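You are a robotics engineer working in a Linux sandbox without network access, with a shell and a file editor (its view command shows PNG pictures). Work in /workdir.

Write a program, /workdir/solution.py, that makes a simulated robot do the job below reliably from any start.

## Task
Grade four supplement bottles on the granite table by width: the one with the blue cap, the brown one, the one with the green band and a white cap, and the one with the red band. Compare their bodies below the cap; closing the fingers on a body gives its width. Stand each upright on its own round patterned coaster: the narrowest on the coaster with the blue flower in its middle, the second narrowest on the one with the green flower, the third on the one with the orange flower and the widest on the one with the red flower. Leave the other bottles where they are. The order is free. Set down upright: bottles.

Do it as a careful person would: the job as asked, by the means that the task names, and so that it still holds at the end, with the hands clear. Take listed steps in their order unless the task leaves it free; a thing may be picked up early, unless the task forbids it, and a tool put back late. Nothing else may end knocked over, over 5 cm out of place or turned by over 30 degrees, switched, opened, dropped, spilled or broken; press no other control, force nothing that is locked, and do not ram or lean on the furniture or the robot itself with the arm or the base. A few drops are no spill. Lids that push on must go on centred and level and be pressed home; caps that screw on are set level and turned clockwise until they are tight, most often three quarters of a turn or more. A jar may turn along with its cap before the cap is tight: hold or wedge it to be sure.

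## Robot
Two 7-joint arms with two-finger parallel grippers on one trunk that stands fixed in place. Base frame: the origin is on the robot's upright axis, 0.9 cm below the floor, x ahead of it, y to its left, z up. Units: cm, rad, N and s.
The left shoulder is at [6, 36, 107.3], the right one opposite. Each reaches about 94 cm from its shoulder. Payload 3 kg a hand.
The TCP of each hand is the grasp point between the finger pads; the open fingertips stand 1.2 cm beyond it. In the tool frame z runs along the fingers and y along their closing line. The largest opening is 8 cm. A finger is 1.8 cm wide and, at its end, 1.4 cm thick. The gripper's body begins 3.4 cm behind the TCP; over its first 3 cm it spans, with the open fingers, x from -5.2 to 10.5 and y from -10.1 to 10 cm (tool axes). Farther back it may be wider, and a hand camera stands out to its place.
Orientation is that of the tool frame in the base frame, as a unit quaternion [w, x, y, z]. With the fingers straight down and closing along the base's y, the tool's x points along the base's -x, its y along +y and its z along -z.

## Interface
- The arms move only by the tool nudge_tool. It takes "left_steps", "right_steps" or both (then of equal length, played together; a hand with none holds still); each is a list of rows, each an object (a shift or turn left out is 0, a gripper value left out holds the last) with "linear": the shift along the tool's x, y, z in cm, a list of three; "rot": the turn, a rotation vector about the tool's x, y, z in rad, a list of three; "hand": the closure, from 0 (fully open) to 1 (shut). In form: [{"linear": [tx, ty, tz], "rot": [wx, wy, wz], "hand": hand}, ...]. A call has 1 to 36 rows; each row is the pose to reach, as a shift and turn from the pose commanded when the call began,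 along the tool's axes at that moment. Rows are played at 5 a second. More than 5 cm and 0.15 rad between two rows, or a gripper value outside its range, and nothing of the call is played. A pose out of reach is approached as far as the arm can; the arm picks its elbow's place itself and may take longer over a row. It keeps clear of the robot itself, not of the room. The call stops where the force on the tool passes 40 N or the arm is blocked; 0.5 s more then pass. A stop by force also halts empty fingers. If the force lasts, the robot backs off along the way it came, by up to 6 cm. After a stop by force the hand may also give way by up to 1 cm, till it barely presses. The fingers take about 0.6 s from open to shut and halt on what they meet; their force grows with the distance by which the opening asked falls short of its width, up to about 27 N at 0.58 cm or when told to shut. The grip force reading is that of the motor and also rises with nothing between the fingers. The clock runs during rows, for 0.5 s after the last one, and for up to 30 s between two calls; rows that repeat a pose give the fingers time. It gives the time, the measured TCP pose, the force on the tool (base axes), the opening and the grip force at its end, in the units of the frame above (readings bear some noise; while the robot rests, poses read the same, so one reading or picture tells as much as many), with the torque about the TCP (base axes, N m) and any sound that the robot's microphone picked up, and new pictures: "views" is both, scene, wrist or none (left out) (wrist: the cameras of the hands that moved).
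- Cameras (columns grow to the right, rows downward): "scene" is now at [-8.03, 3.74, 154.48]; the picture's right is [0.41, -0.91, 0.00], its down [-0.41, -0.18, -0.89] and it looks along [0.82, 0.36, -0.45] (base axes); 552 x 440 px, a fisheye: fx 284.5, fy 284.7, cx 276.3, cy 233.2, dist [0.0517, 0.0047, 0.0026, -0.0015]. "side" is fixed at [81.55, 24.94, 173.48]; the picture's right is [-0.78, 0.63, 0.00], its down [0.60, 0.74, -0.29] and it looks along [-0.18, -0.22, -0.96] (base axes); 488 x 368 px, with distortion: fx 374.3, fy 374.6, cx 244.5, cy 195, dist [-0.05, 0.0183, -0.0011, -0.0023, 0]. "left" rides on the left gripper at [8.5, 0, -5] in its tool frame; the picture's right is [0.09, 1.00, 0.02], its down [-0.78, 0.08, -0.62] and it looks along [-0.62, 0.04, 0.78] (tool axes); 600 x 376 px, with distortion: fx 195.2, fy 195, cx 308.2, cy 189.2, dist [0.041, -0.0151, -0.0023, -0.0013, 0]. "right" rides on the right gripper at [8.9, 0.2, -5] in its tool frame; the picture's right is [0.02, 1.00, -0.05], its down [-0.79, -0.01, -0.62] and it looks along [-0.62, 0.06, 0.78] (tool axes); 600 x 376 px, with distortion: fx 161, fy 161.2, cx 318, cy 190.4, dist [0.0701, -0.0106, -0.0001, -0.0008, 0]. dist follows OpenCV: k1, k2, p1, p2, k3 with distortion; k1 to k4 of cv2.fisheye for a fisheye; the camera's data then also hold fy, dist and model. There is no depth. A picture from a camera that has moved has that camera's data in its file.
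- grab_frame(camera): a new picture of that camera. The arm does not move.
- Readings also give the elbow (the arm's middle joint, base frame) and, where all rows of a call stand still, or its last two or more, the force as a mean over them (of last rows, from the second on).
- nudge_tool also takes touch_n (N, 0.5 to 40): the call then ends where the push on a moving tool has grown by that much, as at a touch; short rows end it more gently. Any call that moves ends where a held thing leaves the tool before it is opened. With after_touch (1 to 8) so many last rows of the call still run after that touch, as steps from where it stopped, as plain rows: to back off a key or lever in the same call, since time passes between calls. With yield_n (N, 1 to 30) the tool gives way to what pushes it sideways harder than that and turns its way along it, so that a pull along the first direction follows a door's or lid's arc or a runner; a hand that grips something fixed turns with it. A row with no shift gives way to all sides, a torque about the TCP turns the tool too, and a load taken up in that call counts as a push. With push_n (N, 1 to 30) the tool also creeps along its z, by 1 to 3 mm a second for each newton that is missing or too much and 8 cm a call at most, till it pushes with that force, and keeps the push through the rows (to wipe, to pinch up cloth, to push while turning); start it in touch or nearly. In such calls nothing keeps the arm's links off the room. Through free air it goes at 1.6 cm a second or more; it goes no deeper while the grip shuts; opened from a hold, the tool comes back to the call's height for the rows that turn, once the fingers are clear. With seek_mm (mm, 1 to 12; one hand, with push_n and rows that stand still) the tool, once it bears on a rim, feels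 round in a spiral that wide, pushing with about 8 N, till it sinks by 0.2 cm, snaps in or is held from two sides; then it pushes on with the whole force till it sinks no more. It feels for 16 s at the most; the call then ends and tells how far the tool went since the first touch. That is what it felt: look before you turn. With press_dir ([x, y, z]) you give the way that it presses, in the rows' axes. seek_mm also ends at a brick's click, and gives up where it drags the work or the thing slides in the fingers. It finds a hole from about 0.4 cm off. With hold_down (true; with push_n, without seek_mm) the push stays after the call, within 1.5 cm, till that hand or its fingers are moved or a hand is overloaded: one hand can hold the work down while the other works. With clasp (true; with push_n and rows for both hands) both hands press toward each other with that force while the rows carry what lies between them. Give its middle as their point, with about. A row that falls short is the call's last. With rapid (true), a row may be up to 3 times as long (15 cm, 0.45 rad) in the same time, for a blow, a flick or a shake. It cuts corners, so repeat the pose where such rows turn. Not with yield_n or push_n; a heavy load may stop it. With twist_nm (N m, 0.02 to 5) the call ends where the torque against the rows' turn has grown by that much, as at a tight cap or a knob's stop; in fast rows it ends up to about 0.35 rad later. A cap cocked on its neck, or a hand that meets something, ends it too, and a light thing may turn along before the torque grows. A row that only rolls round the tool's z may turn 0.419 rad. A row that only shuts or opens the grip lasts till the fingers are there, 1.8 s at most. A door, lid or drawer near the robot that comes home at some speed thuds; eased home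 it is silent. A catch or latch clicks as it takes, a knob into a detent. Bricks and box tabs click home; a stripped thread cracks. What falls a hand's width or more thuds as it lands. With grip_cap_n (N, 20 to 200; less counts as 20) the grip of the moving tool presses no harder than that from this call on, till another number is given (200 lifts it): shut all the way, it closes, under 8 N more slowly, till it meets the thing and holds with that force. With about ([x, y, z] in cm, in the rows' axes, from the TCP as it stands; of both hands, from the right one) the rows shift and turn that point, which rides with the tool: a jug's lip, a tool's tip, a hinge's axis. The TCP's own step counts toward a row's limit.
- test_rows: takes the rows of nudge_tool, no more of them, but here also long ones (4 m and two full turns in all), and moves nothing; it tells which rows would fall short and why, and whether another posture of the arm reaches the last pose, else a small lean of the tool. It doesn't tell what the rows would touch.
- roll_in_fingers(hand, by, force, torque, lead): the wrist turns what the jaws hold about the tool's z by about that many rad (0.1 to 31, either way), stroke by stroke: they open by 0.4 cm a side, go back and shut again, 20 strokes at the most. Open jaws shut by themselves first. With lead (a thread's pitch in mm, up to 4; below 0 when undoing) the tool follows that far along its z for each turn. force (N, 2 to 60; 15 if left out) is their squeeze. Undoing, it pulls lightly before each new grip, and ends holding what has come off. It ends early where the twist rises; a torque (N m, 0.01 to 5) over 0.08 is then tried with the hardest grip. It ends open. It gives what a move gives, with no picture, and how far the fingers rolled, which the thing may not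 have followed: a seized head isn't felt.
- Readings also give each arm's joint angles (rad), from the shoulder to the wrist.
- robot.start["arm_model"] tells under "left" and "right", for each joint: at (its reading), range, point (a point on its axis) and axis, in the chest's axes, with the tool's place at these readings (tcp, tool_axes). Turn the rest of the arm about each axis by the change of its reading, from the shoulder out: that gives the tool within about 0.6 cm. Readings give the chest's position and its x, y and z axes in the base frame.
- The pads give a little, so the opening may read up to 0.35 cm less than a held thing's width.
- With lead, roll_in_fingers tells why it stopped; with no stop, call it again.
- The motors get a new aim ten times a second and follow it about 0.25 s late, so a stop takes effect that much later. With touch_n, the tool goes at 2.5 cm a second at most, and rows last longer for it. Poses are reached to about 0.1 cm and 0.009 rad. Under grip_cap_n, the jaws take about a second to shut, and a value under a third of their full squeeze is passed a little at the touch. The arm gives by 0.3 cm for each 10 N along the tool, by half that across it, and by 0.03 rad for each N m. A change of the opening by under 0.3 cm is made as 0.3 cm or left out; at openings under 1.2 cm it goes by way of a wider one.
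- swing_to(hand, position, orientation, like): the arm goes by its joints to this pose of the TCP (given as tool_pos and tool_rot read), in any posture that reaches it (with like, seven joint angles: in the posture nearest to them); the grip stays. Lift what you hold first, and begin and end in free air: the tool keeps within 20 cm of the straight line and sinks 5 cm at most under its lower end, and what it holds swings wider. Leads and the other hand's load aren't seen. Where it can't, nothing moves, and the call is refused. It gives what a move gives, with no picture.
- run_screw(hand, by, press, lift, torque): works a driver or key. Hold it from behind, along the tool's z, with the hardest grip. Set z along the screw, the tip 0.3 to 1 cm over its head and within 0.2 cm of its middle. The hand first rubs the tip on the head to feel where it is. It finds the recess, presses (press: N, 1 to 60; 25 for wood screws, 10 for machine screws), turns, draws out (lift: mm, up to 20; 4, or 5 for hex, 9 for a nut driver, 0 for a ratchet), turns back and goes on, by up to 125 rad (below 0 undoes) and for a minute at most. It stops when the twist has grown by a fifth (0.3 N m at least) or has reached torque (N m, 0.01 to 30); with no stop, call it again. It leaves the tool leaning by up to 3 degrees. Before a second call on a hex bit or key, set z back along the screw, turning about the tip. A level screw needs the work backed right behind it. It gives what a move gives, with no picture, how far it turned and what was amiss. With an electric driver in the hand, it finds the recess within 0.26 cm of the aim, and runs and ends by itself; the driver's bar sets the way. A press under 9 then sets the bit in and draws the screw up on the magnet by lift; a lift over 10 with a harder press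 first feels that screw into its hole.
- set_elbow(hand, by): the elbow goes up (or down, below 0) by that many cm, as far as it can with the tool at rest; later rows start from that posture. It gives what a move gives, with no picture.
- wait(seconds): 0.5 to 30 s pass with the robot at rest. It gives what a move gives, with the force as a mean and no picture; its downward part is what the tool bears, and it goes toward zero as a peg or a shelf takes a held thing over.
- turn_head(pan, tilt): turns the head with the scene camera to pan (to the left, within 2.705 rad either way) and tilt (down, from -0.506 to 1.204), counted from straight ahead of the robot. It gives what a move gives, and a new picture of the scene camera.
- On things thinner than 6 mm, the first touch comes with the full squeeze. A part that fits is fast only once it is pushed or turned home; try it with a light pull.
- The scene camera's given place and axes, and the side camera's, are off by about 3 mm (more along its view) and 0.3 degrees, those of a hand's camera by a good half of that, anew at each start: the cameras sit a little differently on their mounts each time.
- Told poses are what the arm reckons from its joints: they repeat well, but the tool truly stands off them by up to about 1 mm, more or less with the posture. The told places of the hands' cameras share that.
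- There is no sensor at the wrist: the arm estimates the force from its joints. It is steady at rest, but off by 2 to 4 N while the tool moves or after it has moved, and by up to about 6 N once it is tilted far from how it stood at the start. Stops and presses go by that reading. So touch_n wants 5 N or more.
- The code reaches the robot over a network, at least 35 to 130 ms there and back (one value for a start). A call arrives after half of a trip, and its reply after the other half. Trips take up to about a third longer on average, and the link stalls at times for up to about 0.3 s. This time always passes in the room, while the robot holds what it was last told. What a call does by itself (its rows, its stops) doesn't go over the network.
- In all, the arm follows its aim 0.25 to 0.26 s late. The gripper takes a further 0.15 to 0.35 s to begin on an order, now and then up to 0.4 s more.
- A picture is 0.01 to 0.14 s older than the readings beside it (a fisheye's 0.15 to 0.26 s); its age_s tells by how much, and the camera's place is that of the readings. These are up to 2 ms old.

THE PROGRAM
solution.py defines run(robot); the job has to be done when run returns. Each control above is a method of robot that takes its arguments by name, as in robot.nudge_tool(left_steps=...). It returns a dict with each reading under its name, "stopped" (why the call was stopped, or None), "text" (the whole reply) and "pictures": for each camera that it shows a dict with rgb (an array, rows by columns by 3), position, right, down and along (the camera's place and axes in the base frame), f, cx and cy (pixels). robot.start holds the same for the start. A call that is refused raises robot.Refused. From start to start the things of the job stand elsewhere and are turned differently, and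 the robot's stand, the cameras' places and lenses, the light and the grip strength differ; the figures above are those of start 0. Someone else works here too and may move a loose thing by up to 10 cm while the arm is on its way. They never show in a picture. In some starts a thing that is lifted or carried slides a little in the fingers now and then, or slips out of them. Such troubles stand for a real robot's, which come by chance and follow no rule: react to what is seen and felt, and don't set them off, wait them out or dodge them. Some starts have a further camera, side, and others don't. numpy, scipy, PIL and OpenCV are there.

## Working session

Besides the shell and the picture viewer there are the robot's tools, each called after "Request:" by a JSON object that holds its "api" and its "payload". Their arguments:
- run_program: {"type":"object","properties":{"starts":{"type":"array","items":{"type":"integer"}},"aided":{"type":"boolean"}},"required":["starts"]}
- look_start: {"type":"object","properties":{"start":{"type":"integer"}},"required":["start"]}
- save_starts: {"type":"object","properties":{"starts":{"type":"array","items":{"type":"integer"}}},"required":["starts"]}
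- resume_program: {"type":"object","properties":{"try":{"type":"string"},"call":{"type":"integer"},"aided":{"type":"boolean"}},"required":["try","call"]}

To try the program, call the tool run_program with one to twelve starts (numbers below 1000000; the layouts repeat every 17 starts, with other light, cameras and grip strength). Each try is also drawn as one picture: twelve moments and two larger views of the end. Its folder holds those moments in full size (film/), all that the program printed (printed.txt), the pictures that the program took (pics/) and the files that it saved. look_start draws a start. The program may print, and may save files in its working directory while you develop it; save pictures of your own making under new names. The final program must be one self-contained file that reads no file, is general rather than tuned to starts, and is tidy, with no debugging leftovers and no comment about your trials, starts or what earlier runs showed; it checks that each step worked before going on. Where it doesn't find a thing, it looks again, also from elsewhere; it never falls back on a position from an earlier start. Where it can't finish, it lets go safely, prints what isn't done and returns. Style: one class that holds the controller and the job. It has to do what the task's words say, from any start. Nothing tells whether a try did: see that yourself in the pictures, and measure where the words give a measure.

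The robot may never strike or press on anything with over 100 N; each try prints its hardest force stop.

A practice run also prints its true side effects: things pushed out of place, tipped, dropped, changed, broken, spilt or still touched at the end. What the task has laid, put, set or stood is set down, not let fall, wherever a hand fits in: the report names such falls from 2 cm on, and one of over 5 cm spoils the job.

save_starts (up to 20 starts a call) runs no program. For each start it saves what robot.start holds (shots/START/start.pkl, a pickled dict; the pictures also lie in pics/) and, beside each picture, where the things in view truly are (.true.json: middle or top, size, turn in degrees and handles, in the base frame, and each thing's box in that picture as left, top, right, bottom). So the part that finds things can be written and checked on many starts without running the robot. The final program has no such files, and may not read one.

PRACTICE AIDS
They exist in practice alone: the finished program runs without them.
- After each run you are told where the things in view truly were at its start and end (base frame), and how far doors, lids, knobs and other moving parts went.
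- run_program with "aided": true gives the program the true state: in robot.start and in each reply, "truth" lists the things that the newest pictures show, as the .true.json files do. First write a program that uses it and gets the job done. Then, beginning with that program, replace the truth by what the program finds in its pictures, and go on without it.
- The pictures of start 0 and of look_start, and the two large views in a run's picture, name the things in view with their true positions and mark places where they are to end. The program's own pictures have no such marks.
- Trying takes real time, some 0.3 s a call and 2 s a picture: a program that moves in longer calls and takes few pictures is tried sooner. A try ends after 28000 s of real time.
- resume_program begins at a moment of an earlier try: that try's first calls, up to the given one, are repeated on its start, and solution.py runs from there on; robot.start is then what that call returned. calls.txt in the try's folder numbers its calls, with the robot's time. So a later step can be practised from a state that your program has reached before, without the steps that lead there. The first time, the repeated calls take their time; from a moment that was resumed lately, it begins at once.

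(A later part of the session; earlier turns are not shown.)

```bash
cd /workdir; sed -n 1,520p dev/main.py
```

```text
"""Grade four supplement bottles by width and stand each on the coaster of its rank.

The hand cameras look the table over from several sides, the fingers gauge each body, and the bottles are carried
low over the table to their coasters. Whenever a check fails, the table is looked over again and the plan is remade.

Units are cm, rad and N, in the base frame. A pose is a position and a rotation matrix. A bottle is a record of
name, top (the middle of its cap's face), axis, height, radius, cap (the cap's radius) and cap_depth; with one more
leading dimension on its fields it stands for a batch of guesses.
"""
import heapq
import itertools
from types import SimpleNamespace as Record

import cv2
import numpy as np
from scipy import ndimage
from scipy.optimize import linear_sum_assignment
from scipy.spatial.transform import Rotation

HANDS = ("left", "right")
UP = np.array([0.0, 0.0, 1.0])

# Each bottle's colours: of its cap, and of the part just below the cap.
WHITE = (1, 1, 1)
LOOKS = {"blue-cap": ((.24, .26, .43), WHITE), "brown": (WHITE, (.42, .27, .22)),
         "green-band": (WHITE, (.23, .36, .29)), "red-band": (WHITE, (.72, .29, .32))}
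BODY_TO_CAP, SHOULDER_DEPTH, BEVEL = 1.22, 3.7, .15

# The hue of each coaster's flower, from the narrowest bottle's to the widest's, and the wreath around the flower.
FLOWERS = {"blue": 235, "green": 100, "orange": 27, "red": 5}
WREATH_RADIUS, WREATH_LEAVES = 3.4, 20

# The mapped ground before the robot: x from, x to, y from, y to.
AREA, CELL = (46, 120, -42, 62), .25
GRID = np.stack(np.meshgrid(np.arange(*AREA[:2], CELL), np.arange(*AREA[2:], CELL), indexing="ij"), -1)

# Where the hands stand to look: x, left y, right y, tilt and roll; and the shifts of further looks.
SURVEY = [(60, 42, -22, -.15, 3.1), (60, 27, -9, -.15, 3.1), (70, 36, -14, .15, 1.5), (68, 42, 5, .42, 0),
          (85, 42, 5, .65, 0), (85, 17, -21, .65, 0), (74, 17, -21, .5, 0), (62, 27, -9, .35, 0)]
SURVEY_SHIFTS = [(0, 0), (-3, 7), (3, -7)]

# The open hand as boxes in tool axes: fingers, knuckles, body, block, camera, its bracket, flange.
HAND_BOXES = [((-1, 4, -1), (1, 5.5, 1.2)), ((-1, -5.5, -1), (1, -4, 1.2)),
              ((-1.1, 4.5, -3.4), (1.1, 6.7, -2.2)), ((-1.1, -6.7, -3.4), (1.1, -4.5, -2.2)),
              ((-2.1, -10.3, -10.3), (2.1, 10.3, -3.4)), ((-5.3, -1.8, -9.5), (-2.5, 1.8, -5)),
              ((6.8, -2.4, -8.7), (11.3, 2.4, -3.9)), ((3.5, -1, -7), (5.5, 1, -6.2)),
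              ((-4.6, -4.6, -12), (4.6, 4.6, -10.3))]
LINK_RADIUS = 6.3
GRASP_DEPTH = 3.1  # how far behind the TCP a cap may reach
YAWS = np.radians(np.arange(0, 360, 10))
TILTS = np.array([0, .2, -.2, .4, -.4, .6, -.6, .75, .9, 1.1, 1.25])  # of the fingers against a bottle's axis
TRAVEL_HEIGHT = 26  # of the TCP over the table
CARRY_HEIGHTS = (3.7, 5.5, 8, 11, 14, 17, 22)  # of a bottle's foot over the table
GAUGE_FORCE, TOUCH_FORCE = 20, 7


# ---------------------------------------------------------------- geometry

def changed(record, **fields):
    return Record(**{**vars(record), **fields})


def unit(vectors):
    return vectors / np.linalg.norm(vectors, axis=-1, keepdims=True)


def heading(yaw):
    return np.stack([np.cos(yaw), np.sin(yaw), 0 * yaw], -1)


def tool_pose(state, hand):
    w, x, y, z = state[hand + "_tool_rot"]
    return np.array(state[hand + "_tool_pos"]), Rotation.from_quat([x, y, z, w]).as_matrix()


def tool_axes(yaw, tilt):
    """The tool pointing down, its camera on the side of yaw, and its fingers tilted toward that side."""
    cos, sin = np.cos(tilt)[..., None], np.sin(tilt)[..., None]
    x, z = heading(yaw) * cos + UP * sin, heading(yaw) * sin - UP * cos
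    return np.stack([x, np.cross(z, x), z], -1)


def box_points(low, high):
    lines = [np.linspace(a, b, int(np.ceil((b - a) / step)) + 1) for a, b, step in zip(low, high, (2.3, 1.7, 3.5))]
    return np.array(list(itertools.product(*lines)))


def lean(bottle):
    return Rotation.align_vectors([bottle.axis], [UP])[0]


def bottle_points(bottle):
    ring = bottle.top + bottle.radius * lean(bottle).apply(heading(YAWS[::3]))
    return np.concatenate([ring - depth * bottle.axis for depth in np.linspace(0, bottle.height, 5)])


def bottle_distance(bottle, points):
    offset = points - np.float32(bottle.top)
    depth = -offset @ np.float32(bottle.axis)
    out = np.sqrt(np.maximum((offset ** 2).sum(-1) - depth ** 2, 0))
    return np.minimum(*[np.hypot(np.maximum(out - radius, 0), np.maximum(begin - depth, depth - bottle.height).clip(0))
                        for radius, begin in ((bottle.cap, 0), (bottle.radius, 2.5))])


def forward(arm, q):
    """Joint points, joint axes, TCP and tool axes for a batch of joint angles."""
    turn, shift = np.tile(np.eye(3), (len(q), 1, 1)), np.zeros((len(q), 3))
    points, axes = [], []
    for j in range(7):
        points.append(turn @ arm.points[j] + shift)
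        axes.append(turn @ arm.axes[j])
        step = Rotation.from_rotvec(axes[j] * (q[:, j:j + 1] - arm.at[j])).as_matrix()
        turn = step @ turn
        shift = np.einsum("nij,nj->ni", step, shift - points[j]) + points[j]
    return np.stack(points, 1), np.stack(axes, 1), turn @ arm.tcp + shift, turn @ arm.tool


def inverse(arm, pos, rot):
    """Elbow-up joint angles for a batch of poses, whether they are well within reach, and points along the links."""
    free = [0, 1, 3, 4, 5]
    low = np.maximum(arm.range[:, 0] + .1, [-2, -.3, 0, .62, -1.8, .12, -np.inf])
    high = np.minimum(arm.range[:, 1] - .1, [2, np.inf, 0, np.inf, 1.8, np.inf, np.inf])
    q = np.tile([0, .6, 0, 1.6, 0, .8, 0], (len(pos), 1))
    out = pos - arm.points[0]
    q[:, 0] = np.arctan2(out[:, 1], out[:, 0]) * arm.axes[0][2]
    for _ in range(16):
        points, axes, tcp, tool = forward(arm, q)
        error = np.concatenate([pos - tcp, 20 * (rot[..., 2] - tool[..., 2])], 1)
        rates = np.dstack([np.cross(axes, tcp[:, None] - points), 20 * np.cross(axes, tool[:, None, :, 2])])[:, free]
        step = np.linalg.solve(rates @ rates.transpose(0, 2, 1) + .3 * np.eye(5), rates @ error[..., None])[..., 0]
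        q[:, free] += step / np.maximum(1, abs(step).max(1, keepdims=True) / .4)
        q = np.clip(q, low, high)
    roll = np.arctan2((np.cross(tool[..., 0], rot[..., 0]) * axes[:, 6]).sum(1), (tool[..., 0] * rot[..., 0]).sum(1))
    middle, half = arm.range[6].mean(), np.ptp(arm.range[6]) / 2
    q[:, 6] = (roll - middle + np.pi) % (2 * np.pi) + middle - np.pi
    wrist, across, back = points[:, 5], axes[:, 5], unit(points[:, 3] - points[:, 5])
    links = [tcp - 20.7 * tool[..., 2], tcp - 15.7 * tool[..., 2], wrist, wrist + 7 * across, wrist - 7 * across,
             wrist + 10 * back, wrist + 20 * back]
    ok = (np.linalg.norm(error, axis=1) < .05) & (abs(q[:, 6] - middle) < half - .3)
    return Record(q=q, ok=ok, links=np.stack(links, 1))


# ---------------------------------------------------------------- pictures

def blur(image, sigma):
    return cv2.GaussianBlur(image, (0, 0), sigma)


def grey(colours):
    return colours @ np.float32([1 / 3] * 3)


def shrink(mask, by):
    return cv2.erode(np.uint8(mask), np.ones((2 * by + 1,) * 2), borderValue=0) > 0


def depth_inside(mask):
    return ndimage.distance_transform_edt(mask) * CELL


def stack(pairs):
    return [np.array(part) for part in zip(*pairs)]


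def median(colours, seen):
    """The median over the first axis of those colours that were seen."""
    ranked = np.sort(np.where(seen[..., None], colours, np.inf), 0)
    count = np.maximum(seen.sum(0), 1)[None, ..., None]
    middle = sum(np.take_along_axis(ranked, rank // 2, 0)[0] for rank in (count - 1, count)) / 2
    return np.nan_to_num(middle, posinf=0)


def peaks(score, apart, count):
    score = score.copy()
    for _ in range(count):
        i, j = np.unravel_index(score.argmax(), score.shape)
        cv2.circle(score, (int(j), int(i)), int(apart), -1, cv2.FILLED)
        yield i, j


def project(view, points):
    pixels = (np.float32(points) - view.eye) @ view.lens.T
    return pixels[..., :2] / np.maximum(pixels[..., 2:], .3)


def lookup(image, pixels):
    count = pixels.size // 2
    found = cv2.remap(image, np.resize(pixels, (count // 1024 + 1, 1024, 2)), None, cv2.INTER_LINEAR)
    return found.reshape(-1, image.shape[2])[:count].reshape(*pixels.shape[:-1], -1)


def sample(view, points):
    """The colours at these points, and which of them the view shows."""
    found = lookup(view.image, project(view, points))
    return found[..., :3], found[..., 3] > .99


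def plan_view(view, z, cell=CELL, area=AREA):
    """The picture cast onto the level plane at z (rows along x, columns along y), and which cells it shows."""
    plane = view.lens @ np.column_stack([[0, cell, 0], [cell, 0, 0], [area[0], area[2], z] - view.eye])
    size = round((area[3] - area[2]) / cell), round((area[1] - area[0]) / cell)
    found = cv2.warpPerspective(view.image, plane, size, flags=cv2.INTER_LINEAR | cv2.WARP_INVERSE_MAP)
    ahead = plane[2, 0] * np.arange(size[0]) + plane[2, 1] * np.arange(size[1])[:, None] + plane[2, 2] > 0
    return found[..., :3], (found[..., 3] > .99) & ahead


def make_view(picture, hand, state):
    """A hand camera's picture, undistorted; a fourth channel is 0 where the hand is in the way."""
    inner = np.array([[picture["f"], 0, picture["cx"]], [0, picture.get("fy", picture["f"]), picture["cy"]], [0, 0, 1]])
    image = np.float32(np.dstack([picture["rgb"] / 255, np.ones(picture["rgb"].shape[:2])]))
    dist = np.array(picture.get("dist", np.zeros(4)), float)
    if picture.get("model") == "fisheye":
        image = cv2.fisheye.undistortImage(image, inner, dist, Knew=inner)
    else:
        image = cv2.undistort(image, inner, dist)
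    pos, rot = tool_pose(state, hand)
    view = Record(hand=hand, image=image, tool=rot, eye=np.float32(picture["position"]),
                  lens=np.float32(inner @ [picture["right"], picture["down"], picture["along"]]))
    half = state[hand + "_finger_gap"] / 2
    finger = ((-.2, 1.4), (1.5, 1.4), (-.2, -1.2), (2.8, -2.6), (2.8, -4), (.3, -4))
    parts = [[(x, side * (half + y), z) for x in (-1.1, 1.1) for y, z in finger] for side in (-1, 1)]
    parts.append(list(itertools.product((-2, 2.4), (-10.5, 10.5), (-3.3, -7))))
    seen = np.uint8(image[..., 3] > .99)
    for part in parts:
        cv2.fillConvexPoly(seen, cv2.convexHull(np.int32(project(view, pos + part @ rot.T))), 0)
    image[..., 3] = shrink(seen, 2)
    return view


def remount(view, error):
    """The view with its camera shifted and turned on the hand."""
    return changed(view, eye=np.float32(view.eye + view.tool @ error[:3]),
                   lens=np.float32(view.lens @ Rotation.from_rotvec(-view.tool @ error[3:]).as_matrix()))


def develop(view, cast):
    """The view at a standard brightness, rid of its colour cast, and with its edges' strength and (doubled) angle."""
    colours, seen = np.minimum(view.image[..., :3] / cast, 1 / cast.max()), view.image[..., 3]
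    colours /= np.percentile(grey(colours)[seen > 0], 80)
    light = blur(np.sqrt(colours + .05), .7)
    slope = cv2.Sobel(light, -1, 1, 0) + 1j * cv2.Sobel(light, -1, 0, 1)
    size = np.sqrt(grey(abs(slope) ** 2)) + 1e-6
    edges = -grey(slope ** 2) / size / (size + .6) * seen
    return changed(view, image=np.dstack([colours, seen]), edges=np.float32(np.dstack([edges.real, edges.imag, seen])))


# ---------------------------------------------------------------- the table

def speckle(view, z, cell=CELL, area=AREA):
    """The fine pattern of a plan view, at even contrast."""
    colours, seen = plan_view(view, z, cell, area)
    light, seen = np.log(grey(colours) + .15), shrink(seen, 4)
    detail = blur(light, 1) - blur(light, 4)
    return detail / np.sqrt(blur(detail ** 2, 5) + .018 ** 2) * seen, seen


def bare_granite(views, z):
    """For each cell, how well the views agree on speckles, as opposed to straight edges, at the height z."""
    detail, seen = stack(speckle(view, z) for view in views)
    slopes = np.gradient(detail, axis=1) + 1j * np.gradient(detail, axis=2)
    pairs = np.maximum(seen.sum(0) * (seen.sum(0) - 1), 6)
    shared = (abs(slopes.sum(0)) ** 2 - (abs(slopes) ** 2).sum(0)) / pairs
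    straight = (slopes.sum(0) ** 2 - (slopes ** 2).sum(0)) / pairs
    return blur(shared, 3) - np.hypot(blur(straight.real, 3), blur(straight.imag, 3))


def table_top(granite):
    """The convex outline of the largest stretch of granite, filled."""
    labels = ndimage.label(depth_inside(granite) > .6)[0]
    largest = np.uint8(labels == np.bincount(labels[labels > 0]).argmax())
    return cv2.fillConvexPoly(largest, cv2.convexHull(cv2.findNonZero(largest)), 1) > 0


def colour_cast(views, table, granite):
    colours, seen = stack(plan_view(view, table) for view in views)
    colours = colours[seen & granite & (colours.max(-1) < .98)] + .01
    return np.median(colours / grey(colours)[:, None], 0)


def summit(before, middle, after):
    return .5 * (before - after) / min(before - 2 * middle + after, -1e-6)


def parallaxes(views, z):
    """For patches of the table: how they shift between the views, and how that depends on calibrate's unknowns."""
    cell = .2
    detail, seen = stack(speckle(view, z, cell) for view in views)
    for i, j in itertools.product(*(range(16, n - 16, 12) for n in seen.shape[1:])):
        spot = np.array([AREA[0] + i * cell, AREA[2] + j * cell, z])
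        able = np.flatnonzero(seen[:, i - 15:i + 16, j - 15:j + 16].all((1, 2)))
        nearest = min(able, key=lambda k: np.linalg.norm(views[k].eye - spot), default=0)
        pattern = detail[nearest, i - 10:i + 11, j - 10:j + 11]
        rates, shifts = [], []
        for k in able if pattern.std() > .7 else ():
            fit = cv2.matchTemplate(detail[k, i - 15:i + 16, j - 15:j + 16], pattern, cv2.TM_CCOEFF_NORMED)
            a, b = np.unravel_index(fit.argmax(), fit.shape)
            if fit[a, b] > .7 and 0 < a < 10 and 0 < b < 10:
                shifts.append([a + summit(*fit[a - 1:a + 2, b]), b + summit(*fit[a, b - 1:b + 2])])
                tool, ray = views[k].tool, spot - views[k].eye
                flatten = np.c_[np.eye(2), -ray[:2] / ray[2]]
                rate = np.zeros((2, 13 + 6 * len(views)))
                rate[:, 12] = -flatten[:, 2]
                for first in (6 * HANDS.index(views[k].hand), 13 + 6 * k):
                    rate[:, first:first + 6] = flatten @ np.c_[tool, np.cross(tool.T, ray).T]
                rates.append(rate)
        if len(rates) >= 4:
            yield np.concatenate(rates - np.mean(rates, 0)), cell * (np.mean(shifts, 0) - shifts).ravel()


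def calibrate(views, z):
    """Refine the table's height and find each camera's error on its mount, so that all views agree on the table.

    The unknowns are six for each mount, the height, and six small ones for each view.
    """
    mounts = np.zeros((2, 6))
    prior = np.r_[([.2] * 3 + [.003] * 3) * 2, 5, ([.03] * 3 + [.0005] * 3) * len(views)] ** -2
    for _ in range(2):
        patches = list(parallaxes([remount(view, mounts[HANDS.index(view.hand)]) for view in views], z))
        x = np.zeros(len(prior))
        for spread in (.3, .1, .05, .03, .03):
            normal, pull = np.diag(prior), -prior * np.r_[mounts.ravel(), np.zeros(len(prior) - 12)]
            for rate, shift in patches:
                weight = (.05 * (1 + np.mean((rate @ x - shift) ** 2) / spread ** 2)) ** -2
                normal, pull = normal + weight * rate.T @ rate, pull + weight * rate.T @ shift
            x = np.linalg.solve(normal, pull)
        z, mounts = z + x[12], mounts + x[:12].reshape(2, 6)
    return z, dict(zip(HANDS, mounts))


# ---------------------------------------------------------------- the bottles

def facing(bottles, eye):
    """A map from (depth under the top, radius, angle from the eye's side) to points; and the eye's depth and radius."""
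    depth = ((bottles.top - eye) * bottles.axis).sum(-1, keepdims=True)
    out = eye - bottles.top + depth * bottles.axis + 1e-4
    frame = np.stack(np.broadcast_arrays(-bottles.axis, unit(out), np.cross(bottles.axis, unit(out))), -2)

    def place(down, radius, angle):
        local = np.stack(np.broadcast_arrays(down, radius * np.cos(angle), radius * np.sin(angle)), -1)
        return bottles.top[..., None, :] + local @ frame
    return place, depth, np.linalg.norm(out, axis=-1, keepdims=True)


def outline(bottles, view):
    """The outline of cap and body as lines in the picture, but for the shoulder."""
    place, eye_depth, eye_radius = facing(bottles, view.eye)
    lines, around = [], np.linspace(-1, 1, 17)
    for radius, upper, lower, count in ((bottles.cap, BEVEL, bottles.cap_depth, 4),
                                        (bottles.radius, SHOULDER_DEPTH, bottles.height - BEVEL, 11)):
        edge = np.arccos(np.clip(radius / eye_radius, 0, 1))
        lines += [place(upper + (lower - upper) * np.linspace(0, 1, count), radius, side * edge) for side in (-1, 1)]
        for depth, face_shown in ((lower, eye_depth > lower), (upper, eye_depth < upper)):
            lines.append(place(depth, radius, np.where(face_shown, np.pi + (np.pi - edge) * around, edge * around)))
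    return [project(view, line) for line in lines[:-1]]


def outline_score(bottles, views):
    """How well edges run along the outlines."""
    total, weight = 0, 0
    for view in views:
        lines = outline(bottles, view)
        steps = np.concatenate([np.diff(line, axis=-2) for line in lines], -2) @ np.complex64([1, 1j])
        edges = lookup(view.edges, np.concatenate([line[..., 1:, :] + line[..., :-1, :] for line in lines], -2) / 2)
        length = abs(steps) + 1e-6
        share, way = length / length.sum(-1, keepdims=True), (steps / length) ** 2
        total = total + ((edges[..., 0] * way.real + edges[..., 1] * way.imag) * share).sum(-1)
        weight = weight + (edges[..., 2] * share).sum(-1)
    return total / (weight + .1 * len(views))


def colour_points(bottles, view):
    place, angles = facing(bottles, view.eye)[0], np.linspace(-.8, .8, 4)
    return np.stack([place(.6, .6 * bottles.cap, 3 * angles), place(2.8, .95 * bottles.radius, angles)], -2)


def colour_score(bottles, views):
    """How well the cap and the part below it show the colours that go with the bottle's name."""
    total, count = 0, 0
    for view in views:
        colours, seen = sample(view, colour_points(bottles, view))
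        ratio = np.log((colours + .05) / (np.float32(LOOKS[bottles.name]) + .05))
        likeness = np.exp(-grey((ratio - .8 * grey(ratio)[..., None]) ** 2) / .13 ** 2)
        total, count = total + (likeness * seen).sum(-2), count + seen.sum(-2)
    return np.sqrt((total / (count + .4 * len(views))).prod(-1))


def match(bottles, views):
    return outline_score(bottles, views) * colour_score(bottles, views)


def climb(score, spread):
    """The offsets, of about this spread, that maximise the score (cross-entropy search)."""
    best, spread = np.zeros(len(spread)), np.array(spread, float)
    for draws in np.random.default_rng(0).normal(size=(10, 64, len(spread))):
        tried = best + draws * spread
        elite = tried[np.argsort(-score(tried))[:8]]
        best, spread = elite.mean(0), (spread + elite.std(0)) / 2
    return best


def fit_shape(bottle, views):
    """Refine the place and sizes of a bottle that stands on the table; usual is how well it then matches."""
    def varied(x):
        cap, rise = bottle.cap + x[:, 3:4], x[:, 2:3]
        return changed(bottle, top=bottle.top + x[:, :3], height=bottle.height + rise, cap=cap,
                       radius=BODY_TO_CAP * cap, cap_depth=bottle.cap_depth + rise + x[:, 4:])
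    found = pick(varied(climb(lambda x: outline_score(varied(x), views), [.15, .15, .2, .08, .15])[None]), 0)
    return changed(found, usual=match(found, views))


def fit_pose(bottle, views, rise=0, turn=0):
    """Refine a known bottle's place, and by these spreads its level and axis; trust is about 1 for a true fit."""
    def varied(x):
        axis = unit(bottle.axis + x[..., 3:])
        return changed(bottle, top=bottle.top + x[..., :3] + SHOULDER_DEPTH * (axis - bottle.axis), axis=axis)
    found = varied(climb(lambda x: match(varied(x), views), [.25, .25, rise, turn, turn, turn]))
    return changed(found, trust=match(found, views) / bottle.usual)


def pick(bottles, index):
    """One bottle out of a batch."""
    return changed(bottles, **{key: field[index].squeeze()[()] for key, field in vars(bottles).items()
                               if np.ndim(field) == 2})


def round_things(views, table):
    """Spots on the table over which the views agree on circles: the axes of whatever is round and upright."""
    offsets = np.mgrid[-13:14, -13:14]
    out = np.hypot(*offsets) + 1e-9
    rings = [(radius, np.exp(-((out - radius / CELL) / .8) ** 2)) for radius in np.arange(1.2, 2.7, .2)]
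    rings = [offsets / out * ring / ring.sum() * radius ** .3 for radius, ring in rings]
    total = 0
    for height in np.arange(5, 13.6, .5):
        field, count = 0, 0
        for view in views:
            colours, seen = plan_view(view, table + height)
            light, seen = np.log(blur(grey(colours), .6) + .15), np.float32(shrink(seen, 2))
            slope = np.array([cv2.Sobel(light, -1, 0, 1), cv2.Sobel(light, -1, 1, 0)])
            field, count = field + slope * (seen / (np.hypot(*slope) + .35)), count + seen
        field /= count + 2
        total = total + np.max([abs(cv2.filter2D(field[0], -1, ring[0]) + cv2.filter2D(field[1], -1, ring[1]))
                                for ring in rings], 0) ** 3
    return [np.r_[GRID[cell], table] for cell in peaks(total, 2.5 / CELL, 14)]


def find_standing(views, table, known):
    """For each name, the likeliest upright bottle, no two on one spot. Bottles already known keep their sizes."""
    height, cap = (a.reshape(-1, 1) for a in np.meshgrid(np.arange(6.5, 13, .25), np.arange(1.1, 2.5, .15)))
    level = np.arange(-.4, 1.5, .2)[:, None]
    shapes = [changed(known[name], top=(known[name].height + level) * UP) if name in known else
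              Record(name=name, top=height * UP, height=height, cap=cap, radius=BODY_TO_CAP * cap, cap_depth=1.9)
              for name in LOOKS]
    guesses = [[changed(shape, top=spot + shape.top, axis=UP) for shape in shapes]
               for spot in round_things(views, table)]
    scores = np.array([[match(guess, views) for guess in row] for row in guesses])
    chosen = linear_sum_assignment(np.log(np.maximum(scores.max(2), .03)), maximize=True)
    return [pick(guesses[i][j], scores[i, j].argmax()) for i, j in zip(*chosen)]


def find_lying(bottle, views, table):
    """The likeliest poses of a known bottle on its side."""
    spots = GRID[::3, ::3].reshape(-1, 2)
    spots = spots[np.linalg.norm(spots - bottle.top[:2], axis=1) < 40]
    tops = np.repeat(np.c_[spots, np.full(len(spots), table + bottle.radius + .2)], len(YAWS[::2]), 0)
    axes = np.tile(heading(YAWS[::2]), (len(spots), 1))
    for score, count in ((colour_score, 4000), (match, 8)):
        best = np.argsort(-score(changed(bottle, top=tops, axis=axes), views))[:count]
        tops, axes = tops[best], axes[best]
    return [fit_pose(changed(bottle, top=top, axis=axis), views, .3, .1) for top, axis in zip(tops, axes)]


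def find_bottles(views, table, known):
    """The bottles that the views show, by name. Those already known may also lean or lie."""
    bottles = {}
    for guess in find_standing(views, table, known):
        if guess.name not in known:
            bottle = fit_shape(guess, views)
            if bottle.usual > .07:
                bottles[bottle.name] = bottle
            continue
        bottle, leaning = fit_pose(guess, views, .2), fit_pose(guess, views, .2, .1)
        if leaning.axis[2] < np.cos(.13) and leaning.trust > 1.1 * bottle.trust:
            bottle = leaning
        if bottle.trust < .6:
            bottle = max([bottle] + find_lying(known[guess.name], views, table), key=lambda found: found.trust)
        if bottle.trust > .45:
            bottles[bottle.name] = bottle
    return bottles


# ---------------------------------------------------------------- the coasters

def find_wreaths(views, z, area, count):
    """The middles of the clearest wreaths of leaves at the height z."""
    cell = .15
    detail, seen = stack(speckle(view, z, cell, area) for view in views)
    detail = np.float32(detail.sum(0) / np.maximum(seen.sum(0), .3 * len(views)))
    offsets = cell * (np.arange(-32, 33)[:, None] + 1j * np.arange(-32, 33))
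    rings = [np.exp(-((abs(offsets) - share * WREATH_RADIUS) / width) ** 2)
             for share, width in ((.8, .2), (1, .3), (1.16, .15), (1.3, .2))]
    face, leaves, gap, rim = (ring / ring.sum() for ring in rings)
    wave = leaves * np.exp(1j * WREATH_LEAVES * np.angle(offsets))
    real, imag, bands = (cv2.filter2D(detail, -1, part) for part in (wave.real, wave.imag, face - leaves + gap - rim))
    score = np.hypot(real, imag) * bands
    return [np.array([area[0] + i * cell, area[2] + j * cell, z])
            for i, j in peaks(score, 8 / cell, count) if score[i, j] > .12]


def flower_hue(middle, views):
    colours, seen = stack(sample(view, middle + .65 * heading(YAWS)) for view in views)
    colour = np.average(colours[seen], 0, np.ptp(colours[seen], axis=1) ** 2 + 1e-6)
    return cv2.cvtColor(np.float32([[colour]]), cv2.COLOR_RGB2HSV)[0, 0, 0]


def find_coasters(views, table, known):
    """The middles of the coasters' tops by flower, if all are seen. Known ones are followed, as bottles hide flowers."""
    middles = find_wreaths(views, table + 1.1, AREA, len(FLOWERS))
    if len(middles) < len(FLOWERS):
        return {}
    if known:
```

```bash
cd /workdir; sed -n 520,1000p dev/main.py
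```

```text
    if known:
        misfit = [[np.linalg.norm(middle - known[flower]) ** .5 for middle in middles] for flower in FLOWERS]
    else:
        hues = np.array([flower_hue(middle, views) for middle in middles])
        misfit = [-np.cos(np.radians(hues - hue)) for hue in FLOWERS.values()]
    return {flower: middles[k] for flower, k in zip(FLOWERS, linear_sum_assignment(misfit)[1])}


# ---------------------------------------------------------------- everything else on the table

def without(view, bottles):
    """The view with these bottles masked out."""
    image = view.image.copy()
    for bottle in bottles:
        wider = changed(bottle, top=bottle.top + .5 * bottle.axis, height=bottle.height + 1,
                        cap=bottle.radius + .3, radius=bottle.radius + .5)
        cv2.fillConvexPoly(image, cv2.convexHull(np.int32(np.concatenate(outline(wider, view)))), 0)
    return changed(view, image=image)


def strangeness(colours, seen):
    """For each plan view, from 0 to 1, where it shows something else than the pale ground that most views show."""
    tones = np.log(colours + .1)
    for _ in range(2):
        ground = median(tones, seen)
        for tone, shown in zip(tones, seen):
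            weight = shown * np.exp(-grey((tone - ground) ** 2) / .2 ** 2)
            tone -= blur((tone - ground) * weight[..., None], 25) / (blur(weight, 25)[..., None] + .01)
    ground = median(tones, seen)
    grain = grey(ground) - blur(grey(ground), 3)
    for tone, shown in zip(tones, seen):
        light = np.where(shown, grey(tone), grey(ground))
        kept = (blur((light - blur(light, 3)) * grain * shown, 2.5) + 3e-4) / (blur(grain ** 2 * shown, 2.5) + 3e-4)
        change = np.sqrt(grey(blur((tone - ground) * shown[..., None], 1.2) ** 2))
        yield np.clip(2.5 * np.max([change / .16, np.ptp(tone, axis=-1) / .4, 1.5 - 2 * kept], 0) - .75, 0, 1) * shown


def clutter_heights(views, table, ground, empty):
    """For each cell that is not known to be empty, the height of what hides the ground in nearly all views."""
    colours, seen = stack(plan_view(view, table) for view in views)
    seen &= ground
    votes = np.float32(np.stack([list(strangeness(colours, seen)), seen], -1))
    heights, evidence = np.arange(1, 22, .5), []
    for height in heights:
        total = 0
        for view, vote in zip(views, votes):
            share = height / (view.eye[2] - table)
            i, j = share * (view.eye[:2] - GRID[0, 0]) / CELL
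            total = total + cv2.warpAffine(vote, np.array([[1 - share, 0, j], [0, 1 - share, i]]), GRID.shape[1::-1])
        evidence.append(blur((total[..., 0] - .68 * total[..., 1]) / (total[..., 1] + 1), 1.5) + .01)
    evidence = np.cumsum(evidence, 0)
    taken = (evidence.max(0) > .6) & ~empty
    cores = depth_inside(depth_inside(~taken) < .8) > 2.1
    return heights[evidence.argmax(0)] * (depth_inside(~cores) < 1.6)


class Grader:
    """The controller of both arms, and the job."""

    def __init__(self, robot):
        self.robot, self.state = robot, robot.start
        chest, axes = np.array(self.state["chest position"]), np.array(self.state["chest axes"])
        models = {hand: self.state["arm_model"][hand] for hand in HANDS}
        self.arms = {hand: Record(points=chest + model["point"] @ axes, axes=unit(model["axis"] @ axes),
                                  tcp=chest + model["tcp"] @ axes, tool=(model["tool_axes"] @ axes).T,
                                  at=np.array(model["at"]), range=np.array(model["range"]))
                     for hand, model in models.items()}
        self.hand_points = np.concatenate([box_points(*box) for box in HAND_BOXES])
        self.table = self.casts = self.mounts = None
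        self.top_depth = self.granite_depth = self.clutter = None
        self.bottles, self.coasters = {}, {}
        self.gaps = {name: [] for name in LOOKS}
        self.doubted = []

    # ------------------------------------------------------------ moving

    def call(self, control, **arguments):
        self.state = getattr(self.robot, control)(**arguments)

    def pose(self, hand):
        return tool_pose(self.state, hand)

    def gap(self, hand):
        return self.state[hand + "_finger_gap"]

    def is_at(self, hand, pos, rot):
        now, axes = self.pose(hand)
        return np.linalg.norm(now - pos) < .5 and Rotation.from_matrix(axes.T @ rot).magnitude() < .04

    def move(self, goals, pace=3.0, **options):
        """Take hands straight to their poses, about pace cm a row; tell whether they got there."""
        legs = {}
        for hand, (pos, rot) in goals.items():
            now, axes = self.pose(hand)
            legs[hand] = axes.T @ (pos - now), Rotation.from_matrix(axes.T @ rot).as_rotvec()
        count = max(max(np.linalg.norm(shift) / pace, np.linalg.norm(turn) / .11) for shift, turn in legs.values())
        shares = np.linspace(0, 1, min(int(count), 35) + 2)[1:]
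        rows = {hand + "_steps": [{"linear": (shift * s).tolist(), "rot": (turn * s).tolist()} for s in shares]
                for hand, (shift, turn) in legs.items()}
        self.call("nudge_tool", **rows, **options)
        return all(self.is_at(hand, *goal) for hand, goal in goals.items())

    def swing(self, hand, pos, rot):
        """Take a hand through free air to this pose, in the posture that the plans count on."""
        x, y, z, w = Rotation.from_matrix(rot).as_quat().tolist()
        like = inverse(self.arms[hand], pos[None], rot[None]).q[0]
        try:
            self.call("swing_to", hand=hand, position=pos.tolist(), orientation=[w, x, y, z], like=like.tolist())
        except self.robot.Refused:
            return False
        return self.is_at(hand, pos, rot)

    def grip(self, hand, closure, force=200):
        self.call("nudge_tool", **{hand + "_steps": [{"hand": float(closure)}] * 2}, grip_cap_n=force)
        return self.gap(hand)

    def above(self, hand, pos, rot):
        """The pose over this one at travel height, or as high as the arm reaches."""
        line = np.linspace(pos, [*pos[:2], self.table + TRAVEL_HEIGHT], 12)
        ok = inverse(self.arms[hand], line, np.tile(rot, (len(line), 1, 1))).ok
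        return (line[ok] if ok.any() else line)[-1], rot

    def rise(self, hand):
        pos, rot = self.pose(hand)
        if self.table is not None and pos[2] < self.table + TRAVEL_HEIGHT - 1:
            self.move({hand: self.above(hand, pos, rot)})

    def outward(self, hand, x, y, tilt, roll=0):
        """A pose just under shoulder height, tilted away from the shoulder; roll takes the camera round the outside."""
        shoulder = self.arms[hand].points[0]
        rot = tool_axes(np.arctan2(y - shoulder[1], x - shoulder[0]), tilt)
        spin = Rotation.from_rotvec(-np.sign(shoulder[1]) * roll * UP).as_matrix()
        return np.array([x, y, shoulder[2] - 2.5]), rot @ spin

    def park(self, hand):
        goal = self.outward(hand, 58, 55 if hand == "left" else -55, .2)
        if not self.is_at(hand, *goal):
            self.rise(hand)
            self.swing(hand, *goal)

    # ------------------------------------------------------------ looking

    def snap(self, hand):
        return make_view(self.robot.grab_frame(camera=hand)["pictures"][hand], hand, self.state)

    def corrected(self, view):
        return develop(remount(view, self.mounts[view.hand]), self.casts[view.hand])

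    def survey(self, ahead, left):
        """Pictures from both hands along the survey's round, shifted by so much."""
        views = []
        for x, *sides, tilt, roll in SURVEY:
            goals = {hand: self.outward(hand, x + ahead, y + left, tilt, roll) for hand, y in zip(HANDS, sides)}
            if not views or not self.move(goals):
                for hand in sorted(HANDS, key=lambda hand: abs(self.pose(hand)[0][1])):
                    self.rise(hand)
                    self.swing(hand, *goals[hand])
            views += [self.snap(hand) for hand in HANDS]
        return views

    def find_table(self, views):
        """Find the table's height, and by its granite the errors of the cameras."""
        level = max(np.arange(70, 83, .4), key=lambda z: bare_granite(views[-8:], z).mean())
        self.table, self.mounts = calibrate(views, level)
        granite = bare_granite(views, self.table) > .03
        self.casts = {hand: colour_cast([view for view in views if view.hand == hand], self.table, granite)
                      for hand in HANDS}

    def map_table(self, views):
        """Map the table's edge, its bare granite, and the distance to all that stands on it but the four bottles."""
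        granite = bare_granite(views, self.table)
        self.granite_depth, self.top_depth = depth_inside(granite > .03), depth_inside(table_top(granite > .03))
        coaster = np.min([np.linalg.norm(GRID - middle[:2], axis=-1) for middle in self.coasters.values()], 0)
        floor = np.dstack([GRID, np.full(granite.shape, self.table + 2)])
        bottle = np.min([bottle_distance(bottle, floor) for bottle in self.bottles.values()], 0)
        heights = clutter_heights([without(view, self.bottles.values()) for view in views], self.table,
                                  ground=(self.top_depth > 0) & (coaster > 5.5),
                                  empty=(self.top_depth < 2) | (coaster < 4.8) | (bottle < 1) | (granite > .06))
        self.clutter = 2 * depth_inside(np.arange(0, 36, 2 * CELL) >= heights[::2, ::2, None])

    def look_over(self):
        """Find the bottles, the coasters and what is in the way, looking from other places if one is missed."""
        for shift in SURVEY_SHIFTS:
            views = self.survey(*shift)
            if not self.bottles:
                self.find_table(views)
            views = [self.corrected(view) for view in views]
            bottles = find_bottles(views, self.table, self.bottles)
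            coasters = find_coasters(views, self.table, self.coasters)
            missing = [f"the {name} bottle" for name in LOOKS if name not in bottles] + ["a coaster"] * (not coasters)
            if not missing:
                self.bottles, self.coasters = bottles, coasters
                return self.map_table(views)
        raise RuntimeError("cannot find " + " or ".join(missing))

    def believes(self, place, glimpsed):
        """A place that one picture fails to bear out is doubted, unless a survey since such a doubt has upheld it."""
        if glimpsed or any(np.linalg.norm(place - doubted) < .4 for doubted in self.doubted):
            return True
        self.doubted.append(place)
        return False

    def sees_bottle(self, hand, bottle):
        found = fit_pose(bottle, [self.corrected(self.snap(hand))])
        return self.believes(bottle.top, found.trust > .4 and np.linalg.norm(found.top - bottle.top) < .7)

    def sees_coaster(self, hand, middle):
        x, y, z = middle
        found = find_wreaths([self.corrected(self.snap(hand))], z, (x - 7.5, x + 7.5, y - 7.5, y + 7.5), 1)
        return self.believes(middle, any(np.linalg.norm(wreath - middle) < 1 for wreath in found))

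    # ------------------------------------------------------------ planning

    def read_map(self, field, points, cell):
        index = (points - [*GRID[0, 0], self.table])[..., :field.ndim] / cell
        return ndimage.map_coordinates(field, np.moveaxis(index, -1, 0), order=0, mode="nearest")

    def room_at(self, points, bottles):
        return np.min([self.read_map(self.clutter, points, 2 * CELL)] + [bottle_distance(b, points) for b in bottles], 0)

    def postures(self, hand, pos, rot):
        """A batch of poses with their joint angles and, for those within reach, points all over hand and wrist."""
        arm = inverse(self.arms[hand], pos, rot)
        body = np.concatenate([pos[:, None] + self.hand_points @ rot.transpose(0, 2, 1), arm.links], 1)
        body = np.float32(body[arm.ok])
        radii = np.r_[np.zeros(len(self.hand_points)), np.full(arm.links.shape[1], LINK_RADIUS)]
        room = (np.minimum(self.room_at(body, []), body[..., 2] - self.table + .5) - radii).min(1)
        return Record(pos=pos, rot=rot, q=arm.q, ok=arm.ok, body=body, radii=radii, room=room, bottle_room={})

    def clearance(self, poses, bottles):
        """The room around hand and wrist in each of these postures; below 0 where out of reach."""
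        for bottle in bottles:
            if tuple(bottle.top) not in poses.bottle_room:
                poses.bottle_room[tuple(bottle.top)] = (bottle_distance(bottle, poses.body) - poses.radii).min(1)
        room = np.full(len(poses.ok), -1.0)
        room[poses.ok] = np.min([poses.room] + [poses.bottle_room[tuple(bottle.top)] for bottle in bottles], 0)
        return room

    def grasps(self, hand, bottle):
        """Postures that reach over the cap to the body, for each tilt and each side."""
        tilt, yaw = (a.ravel() for a in np.meshgrid(TILTS, YAWS, indexing="ij"))
        rot = lean(bottle).as_matrix() @ tool_axes(yaw, tilt)
        behind = GRASP_DEPTH - bottle.cap * abs(np.sin(tilt))
        depth = np.minimum((behind + .8) / np.cos(tilt), 4)
        beyond = np.maximum(depth * np.cos(tilt) - behind, .4)
        return self.postures(hand, bottle.top - np.outer(depth, bottle.axis) - beyond[:, None] * rot[..., 2], rot)

    def effort(self, grasps, bottles):
        """The cost of each grasp, by tilt and side: for little room, a stretched arm and an awkward wrist."""
        room, q = self.clearance(grasps, bottles), grasps.q
        cost = (3 * np.maximum(0, 1 - room / 2.5) ** 2 + 8 * np.maximum(0, 1 - room) + .3 * np.exp(-room / 4)
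                + 3 * np.maximum(0, .9 - q[:, 3]) + 2 * np.maximum(0, .3 - q[:, 5])
                + .3 * q[:, 4] ** 2 + .03 * abs(q[:, 6] + 2.8))
        return np.where(room > .3, cost, np.inf).reshape(len(TILTS), -1) + (.5 * abs(TILTS) + .1 * (TILTS < 0))[:, None]

    def best_step(self, bottle, to, others, grasps):
        """The cheapest way to grip the bottle and to let go of it as to (which may be the bottle itself)."""
        best = Record(cost=np.inf, hand="")
        if to is not bottle and self.room_at(bottle_points(to), others).min() < .5:
            return best
        way = np.linspace(bottle.top, to.top, 12) - SHOULDER_DEPTH * UP
        detour = sum(np.maximum(0, 1 - bottle_distance(other, way) / 8).mean() for other in others)
        for hand in HANDS:
            take, put = grasps(hand, bottle), grasps(hand, to)
            roll = abs(take.q[:, 6].reshape(len(TILTS), -1, 1) - put.q[:, 6].reshape(len(TILTS), 1, -1))
            cost = self.effort(take, others)[:, :, None] + self.effort(put, others)[:, None] + .1 * roll + 2 * detour
            if cost.min() < best.cost:
                tilt, a, b = np.unravel_index(cost.argmin(), cost.shape)
                a, b = tilt * len(YAWS) + a, tilt * len(YAWS) + b
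                best = Record(cost=cost.min(), hand=hand, bottle=bottle, to=to,
                              take=(take.pos[a], take.rot[a]), put=(put.pos[b], put.rot[b]))
        return best

    def free_spots(self):
        """A few places on bare granite, in reach of both arms, where a bottle can wait."""
        points = np.dstack([GRID, np.full(GRID.shape[:2], self.table)])
        room = np.min([self.room_at(points + UP, self.bottles.values()), self.top_depth - 2, self.granite_depth + 2], 0)
        far = np.max([np.linalg.norm(GRID - arm.points[0, :2], axis=-1) for arm in self.arms.values()], 0)
        score = (np.minimum(room, 8) - .4 * np.maximum(0, far - 78)) * (room > 4.5)
        return [points[cell] for cell in peaks(score, 9 / CELL, 2) if score[cell] > 0]

    def next_step(self, unsure, goals):
        """The first step of the cheapest plan that gauges the unsure bottles or else takes bottles to their goals.

        The search runs over layouts: each bottle is where it is now, on a free spot, or at its goal.
        """
        spots, cache = self.free_spots(), {}
        sites = {name: [bottle] + [changed(bottle, top=foot + bottle.height * UP, axis=UP)
                                   for foot in spots + ([goals[name]] if name in goals else [])]
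                 for name, bottle in self.bottles.items()}

        def grasps(hand, bottle):
            if (hand, id(bottle)) not in cache:
                cache[hand, id(bottle)] = self.grasps(hand, bottle)
            return cache[hand, id(bottle)]

        def step_to(layout, name, site):
            others = [sites[other][k] for other, k in layout.items() if other != name]
            return self.best_step(sites[name][layout[name]], sites[name][site], others, grasps)

        order = itertools.count()
        queue, visited = [(0, next(order), dict.fromkeys(sites, 0), None)], []
        while queue and queue[0][0] < np.inf:
            cost, _, layout, first = heapq.heappop(queue)
            if layout is None or not unsure and all(layout[name] > len(spots) for name in goals):
                return first
            if layout in visited:
                continue
            visited.append(layout)
            if unsure:
                steps = sorted((step_to(layout, name, layout[name]) for name in unsure), key=lambda s: (s.hand, s.cost))
                heapq.heappush(queue, (cost + sum(s.cost for s in steps) / 2, next(order), None, first or steps[0]))
            for name, now in layout.items():
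                for site in range(1, len(sites[name])):
                    if site != now and now <= len(spots):
                        step = step_to(layout, name, site)
                        heapq.heappush(queue, (cost + step.cost + 3, next(order), {**layout, name: site}, first or step))
        raise RuntimeError("no hand can get at the bottles that are left")

    def route(self, step):
        """The poses that carry the bottle to over its place, upright, low and clear; and its foot's height then."""
        (start, rot), (end, last) = step.take, step.put
        others = [bottle for bottle in self.bottles.values() if bottle is not step.bottle]
        shares = np.linspace(0, 1, 25)
        righting = Rotation.from_rotvec(np.outer(shares ** 2, -lean(step.bottle).as_rotvec()))
        turn = (Rotation.from_matrix(last @ rot.T) * lean(step.bottle)).as_rotvec()[2]
        ways = [(Rotation.from_rotvec(np.outer(shares * angle, UP)) * righting).as_matrix() @ rot
                for angle in (turn, turn - np.copysign(2 * np.pi, turn))]
        line = np.linspace(start, end, len(shares))
        rots = min(ways, key=lambda way: abs(np.diff(inverse(self.arms[step.hand], line, way).q[:, 6])).max())
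        load = (bottle_points(step.bottle) - start) @ rot @ rots.transpose(0, 2, 1)
        line[:, 2] = self.table - load[..., 2].min(1)
        across = unit(np.cross(UP, end - start) + [1e-6, 0, 0])
        paths = np.array([line + np.outer(np.interp(shares, [0, .25, .75, 1], [0, *bends, 0]), across)
                          for bends in itertools.product(range(-16, 17, 4), repeat=2)])
        length = np.linalg.norm(np.diff(paths, axis=1), axis=2).sum(1)
        brink = np.maximum(0, 5 - self.read_map(self.top_depth, paths, CELL)).mean(1)
        best, least = None, np.inf
        for height in CARRY_HEIGHTS:
            if least < 6 * height:
                break
            lifted = paths + height * UP
            poses = self.postures(step.hand, np.concatenate(lifted), np.tile(rots, (len(paths), 1, 1)))
            room = np.minimum(self.clearance(poses, others).reshape(len(paths), -1),
                              self.room_at(lifted[:, :, None] + load, others).min(2))
            cost = (6 * height + length - length.min() + 30 * brink + np.where(room.min(1) > .3, 0, np.inf)
                    + 25 * np.maximum(0, 2.2 - room.min(1)) ** 2 + 10 * np.maximum(0, 3 - room).mean(1))
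            if cost.min() < least:
                best, least = Record(poses=list(zip(lifted[cost.argmin()], rots))[::6], height=height), cost.min()
        if best is None:
            raise RuntimeError(f"there is no clear way to carry the {step.bottle.name} bottle")
        return best

    # ------------------------------------------------------------ handling

    def approach(self, step):
        """Lower the open hand around the bottle, seeing on the way that it is still there."""
        hand, (pos, rot) = step.hand, step.take
        self.park(HANDS[hand == "left"])
        self.rise(hand)
        if not self.swing(hand, *self.above(hand, pos, rot)):
            self.park(hand)
            if not self.swing(hand, *self.above(hand, pos, rot)):
                return False
        hover = max(self.table + 15 - pos[2], 8)
        return (self.move({hand: (pos + hover * UP, rot)}) and self.sees_bottle(hand, step.bottle)
                and self.feel_down(hand, pos + 5.5 * UP, rot, .5) and self.sees_bottle(hand, step.bottle)
                and self.feel_down(hand, pos, rot, .5))

    def feel_down(self, hand, pos, rot, pace):
        """Go down to this pose and tell whether the way was free. A touch that is not met again was a false one."""
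        while True:
            before = self.pose(hand)[0][2]
            if self.move({hand: (pos, rot)}, pace, touch_n=TOUCH_FORCE):
                return True
            if before - self.pose(hand)[0][2] < .5:
                return False

    def set_down(self, hand, drop):
        """Lower what the hand holds till it bears, which should be after about this drop."""
        pos, rot = self.pose(hand)
        if drop < 5 or self.feel_down(hand, pos - (drop - 3) * UP, rot, .5):
            if self.feel_down(hand, pos - (drop + .4) * UP, rot, .15) and not self.state["stopped"]:
                self.feel_down(hand, pos - (drop + 2) * UP, rot, .15)

    def carry(self, step, route):
        """Carry the gripped bottle and set it down; tell whether that was at its place."""
        hand, foot = step.hand, step.to.top - step.to.height * UP
        body, sag = self.grip(hand, 1), 0

        def follow(poses):
            nonlocal sag
            for pos, rot in poses:
                arrived = self.move({hand: (pos + sag * UP, rot)}, 1.5)
                if arrived and not sag and step.bottle.cap < self.gap(hand) < body - .3:
                    sag = 2  # it has slid and hangs lower, by its cap
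                    arrived = self.move({hand: (pos + sag * UP, rot)}, 1.5)
                if not arrived or self.gap(hand) < step.bottle.cap:
                    return False
            return True

        there = follow(route.poses)
        if there and foot[2] > self.table + .5 and not self.sees_coaster(hand, foot):
            there = False
            follow(route.poses[-2::-1])
        if self.gap(hand) > step.bottle.cap:
            self.set_down(hand, route.height + sag - (foot[2] - self.table if there else 0))
        return there and self.gap(hand) > step.bottle.cap

    def perform(self, step):
        """Grip the bottle, gauge it, move it if it is to be moved, and let go; tell whether all went as planned."""
        hand, bottle = step.hand, step.bottle
        route = None if step.to is bottle else self.route(step)
        if not self.approach(step):
            return False
        gap = self.grip(hand, 1, GAUGE_FORCE)
        done = 2 * bottle.cap + .1 < gap < 2 * bottle.radius + .6 and (route is None or self.carry(step, route))
        self.grip(hand, 0)
        pos, rot = self.pose(hand)
        self.move({hand: (pos + 9 * UP, rot)}, 1.5)
        if not (done and self.sees_bottle(hand, step.to)):
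            return False
        self.bottles[bottle.name] = step.to
        self.gaps[bottle.name].append(gap)
        return True

    # ------------------------------------------------------------ the job

    def width(self, name):
        return np.median(self.gaps[name])

    def unsure(self):
        """The bottles that have not been gauged, or too seldom to tell them from one of nearly their width."""
        return [name for name in LOOKS if not self.gaps[name]] or [
            name for name in LOOKS if len(self.gaps[name]) < 3
            and any(abs(self.width(name) - self.width(other)) < .08 for other in LOOKS if other != name)]

    def goals(self):
        """The coaster of each bottle that does not stand on its own yet."""
        goals = {name: self.coasters[flower] for name, flower in zip(sorted(LOOKS, key=self.width), FLOWERS)}
        return {name: middle for name, middle in goals.items()
                if np.linalg.norm(self.bottles[name].top - self.bottles[name].height * UP - middle) > 1.3}

    def grade(self):
        surveyed = as_planned = False
        for _ in range(40):
            if not as_planned:
                self.look_over()
            unsure, surveyed = self.unsure(), not as_planned
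            goals = {} if unsure else self.goals()
            if surveyed and not (unsure or goals):
                return
            as_planned = bool(unsure or goals) and self.perform(self.next_step(unsure, goals))
        raise RuntimeError("too many steps went wrong")

    def let_go(self):
        """Set down whatever is held, and take both hands clear."""
        for hand in HANDS:
            if 1 < self.gap(hand) < 7:
                self.set_down(hand, self.pose(hand)[0][2] - self.table - 4)
            self.grip(hand, 0)
            self.rise(hand)

    def work(self):
        try:
            self.grade()
        except (RuntimeError, self.robot.Refused) as trouble:
            left = LOOKS if self.unsure() else self.goals() or LOOKS
            print(f"Not done: {trouble}. Bottles not seen on their coasters: {', '.join(left)}.")
            self.let_go()
        else:
            for name, flower in zip(sorted(LOOKS, key=self.width), FLOWERS):
                print(f"The {name} bottle, {self.width(name):.2f} cm in the fingers, stands on the {flower} flower.")


def run(robot):
    Grader(robot).work()
```

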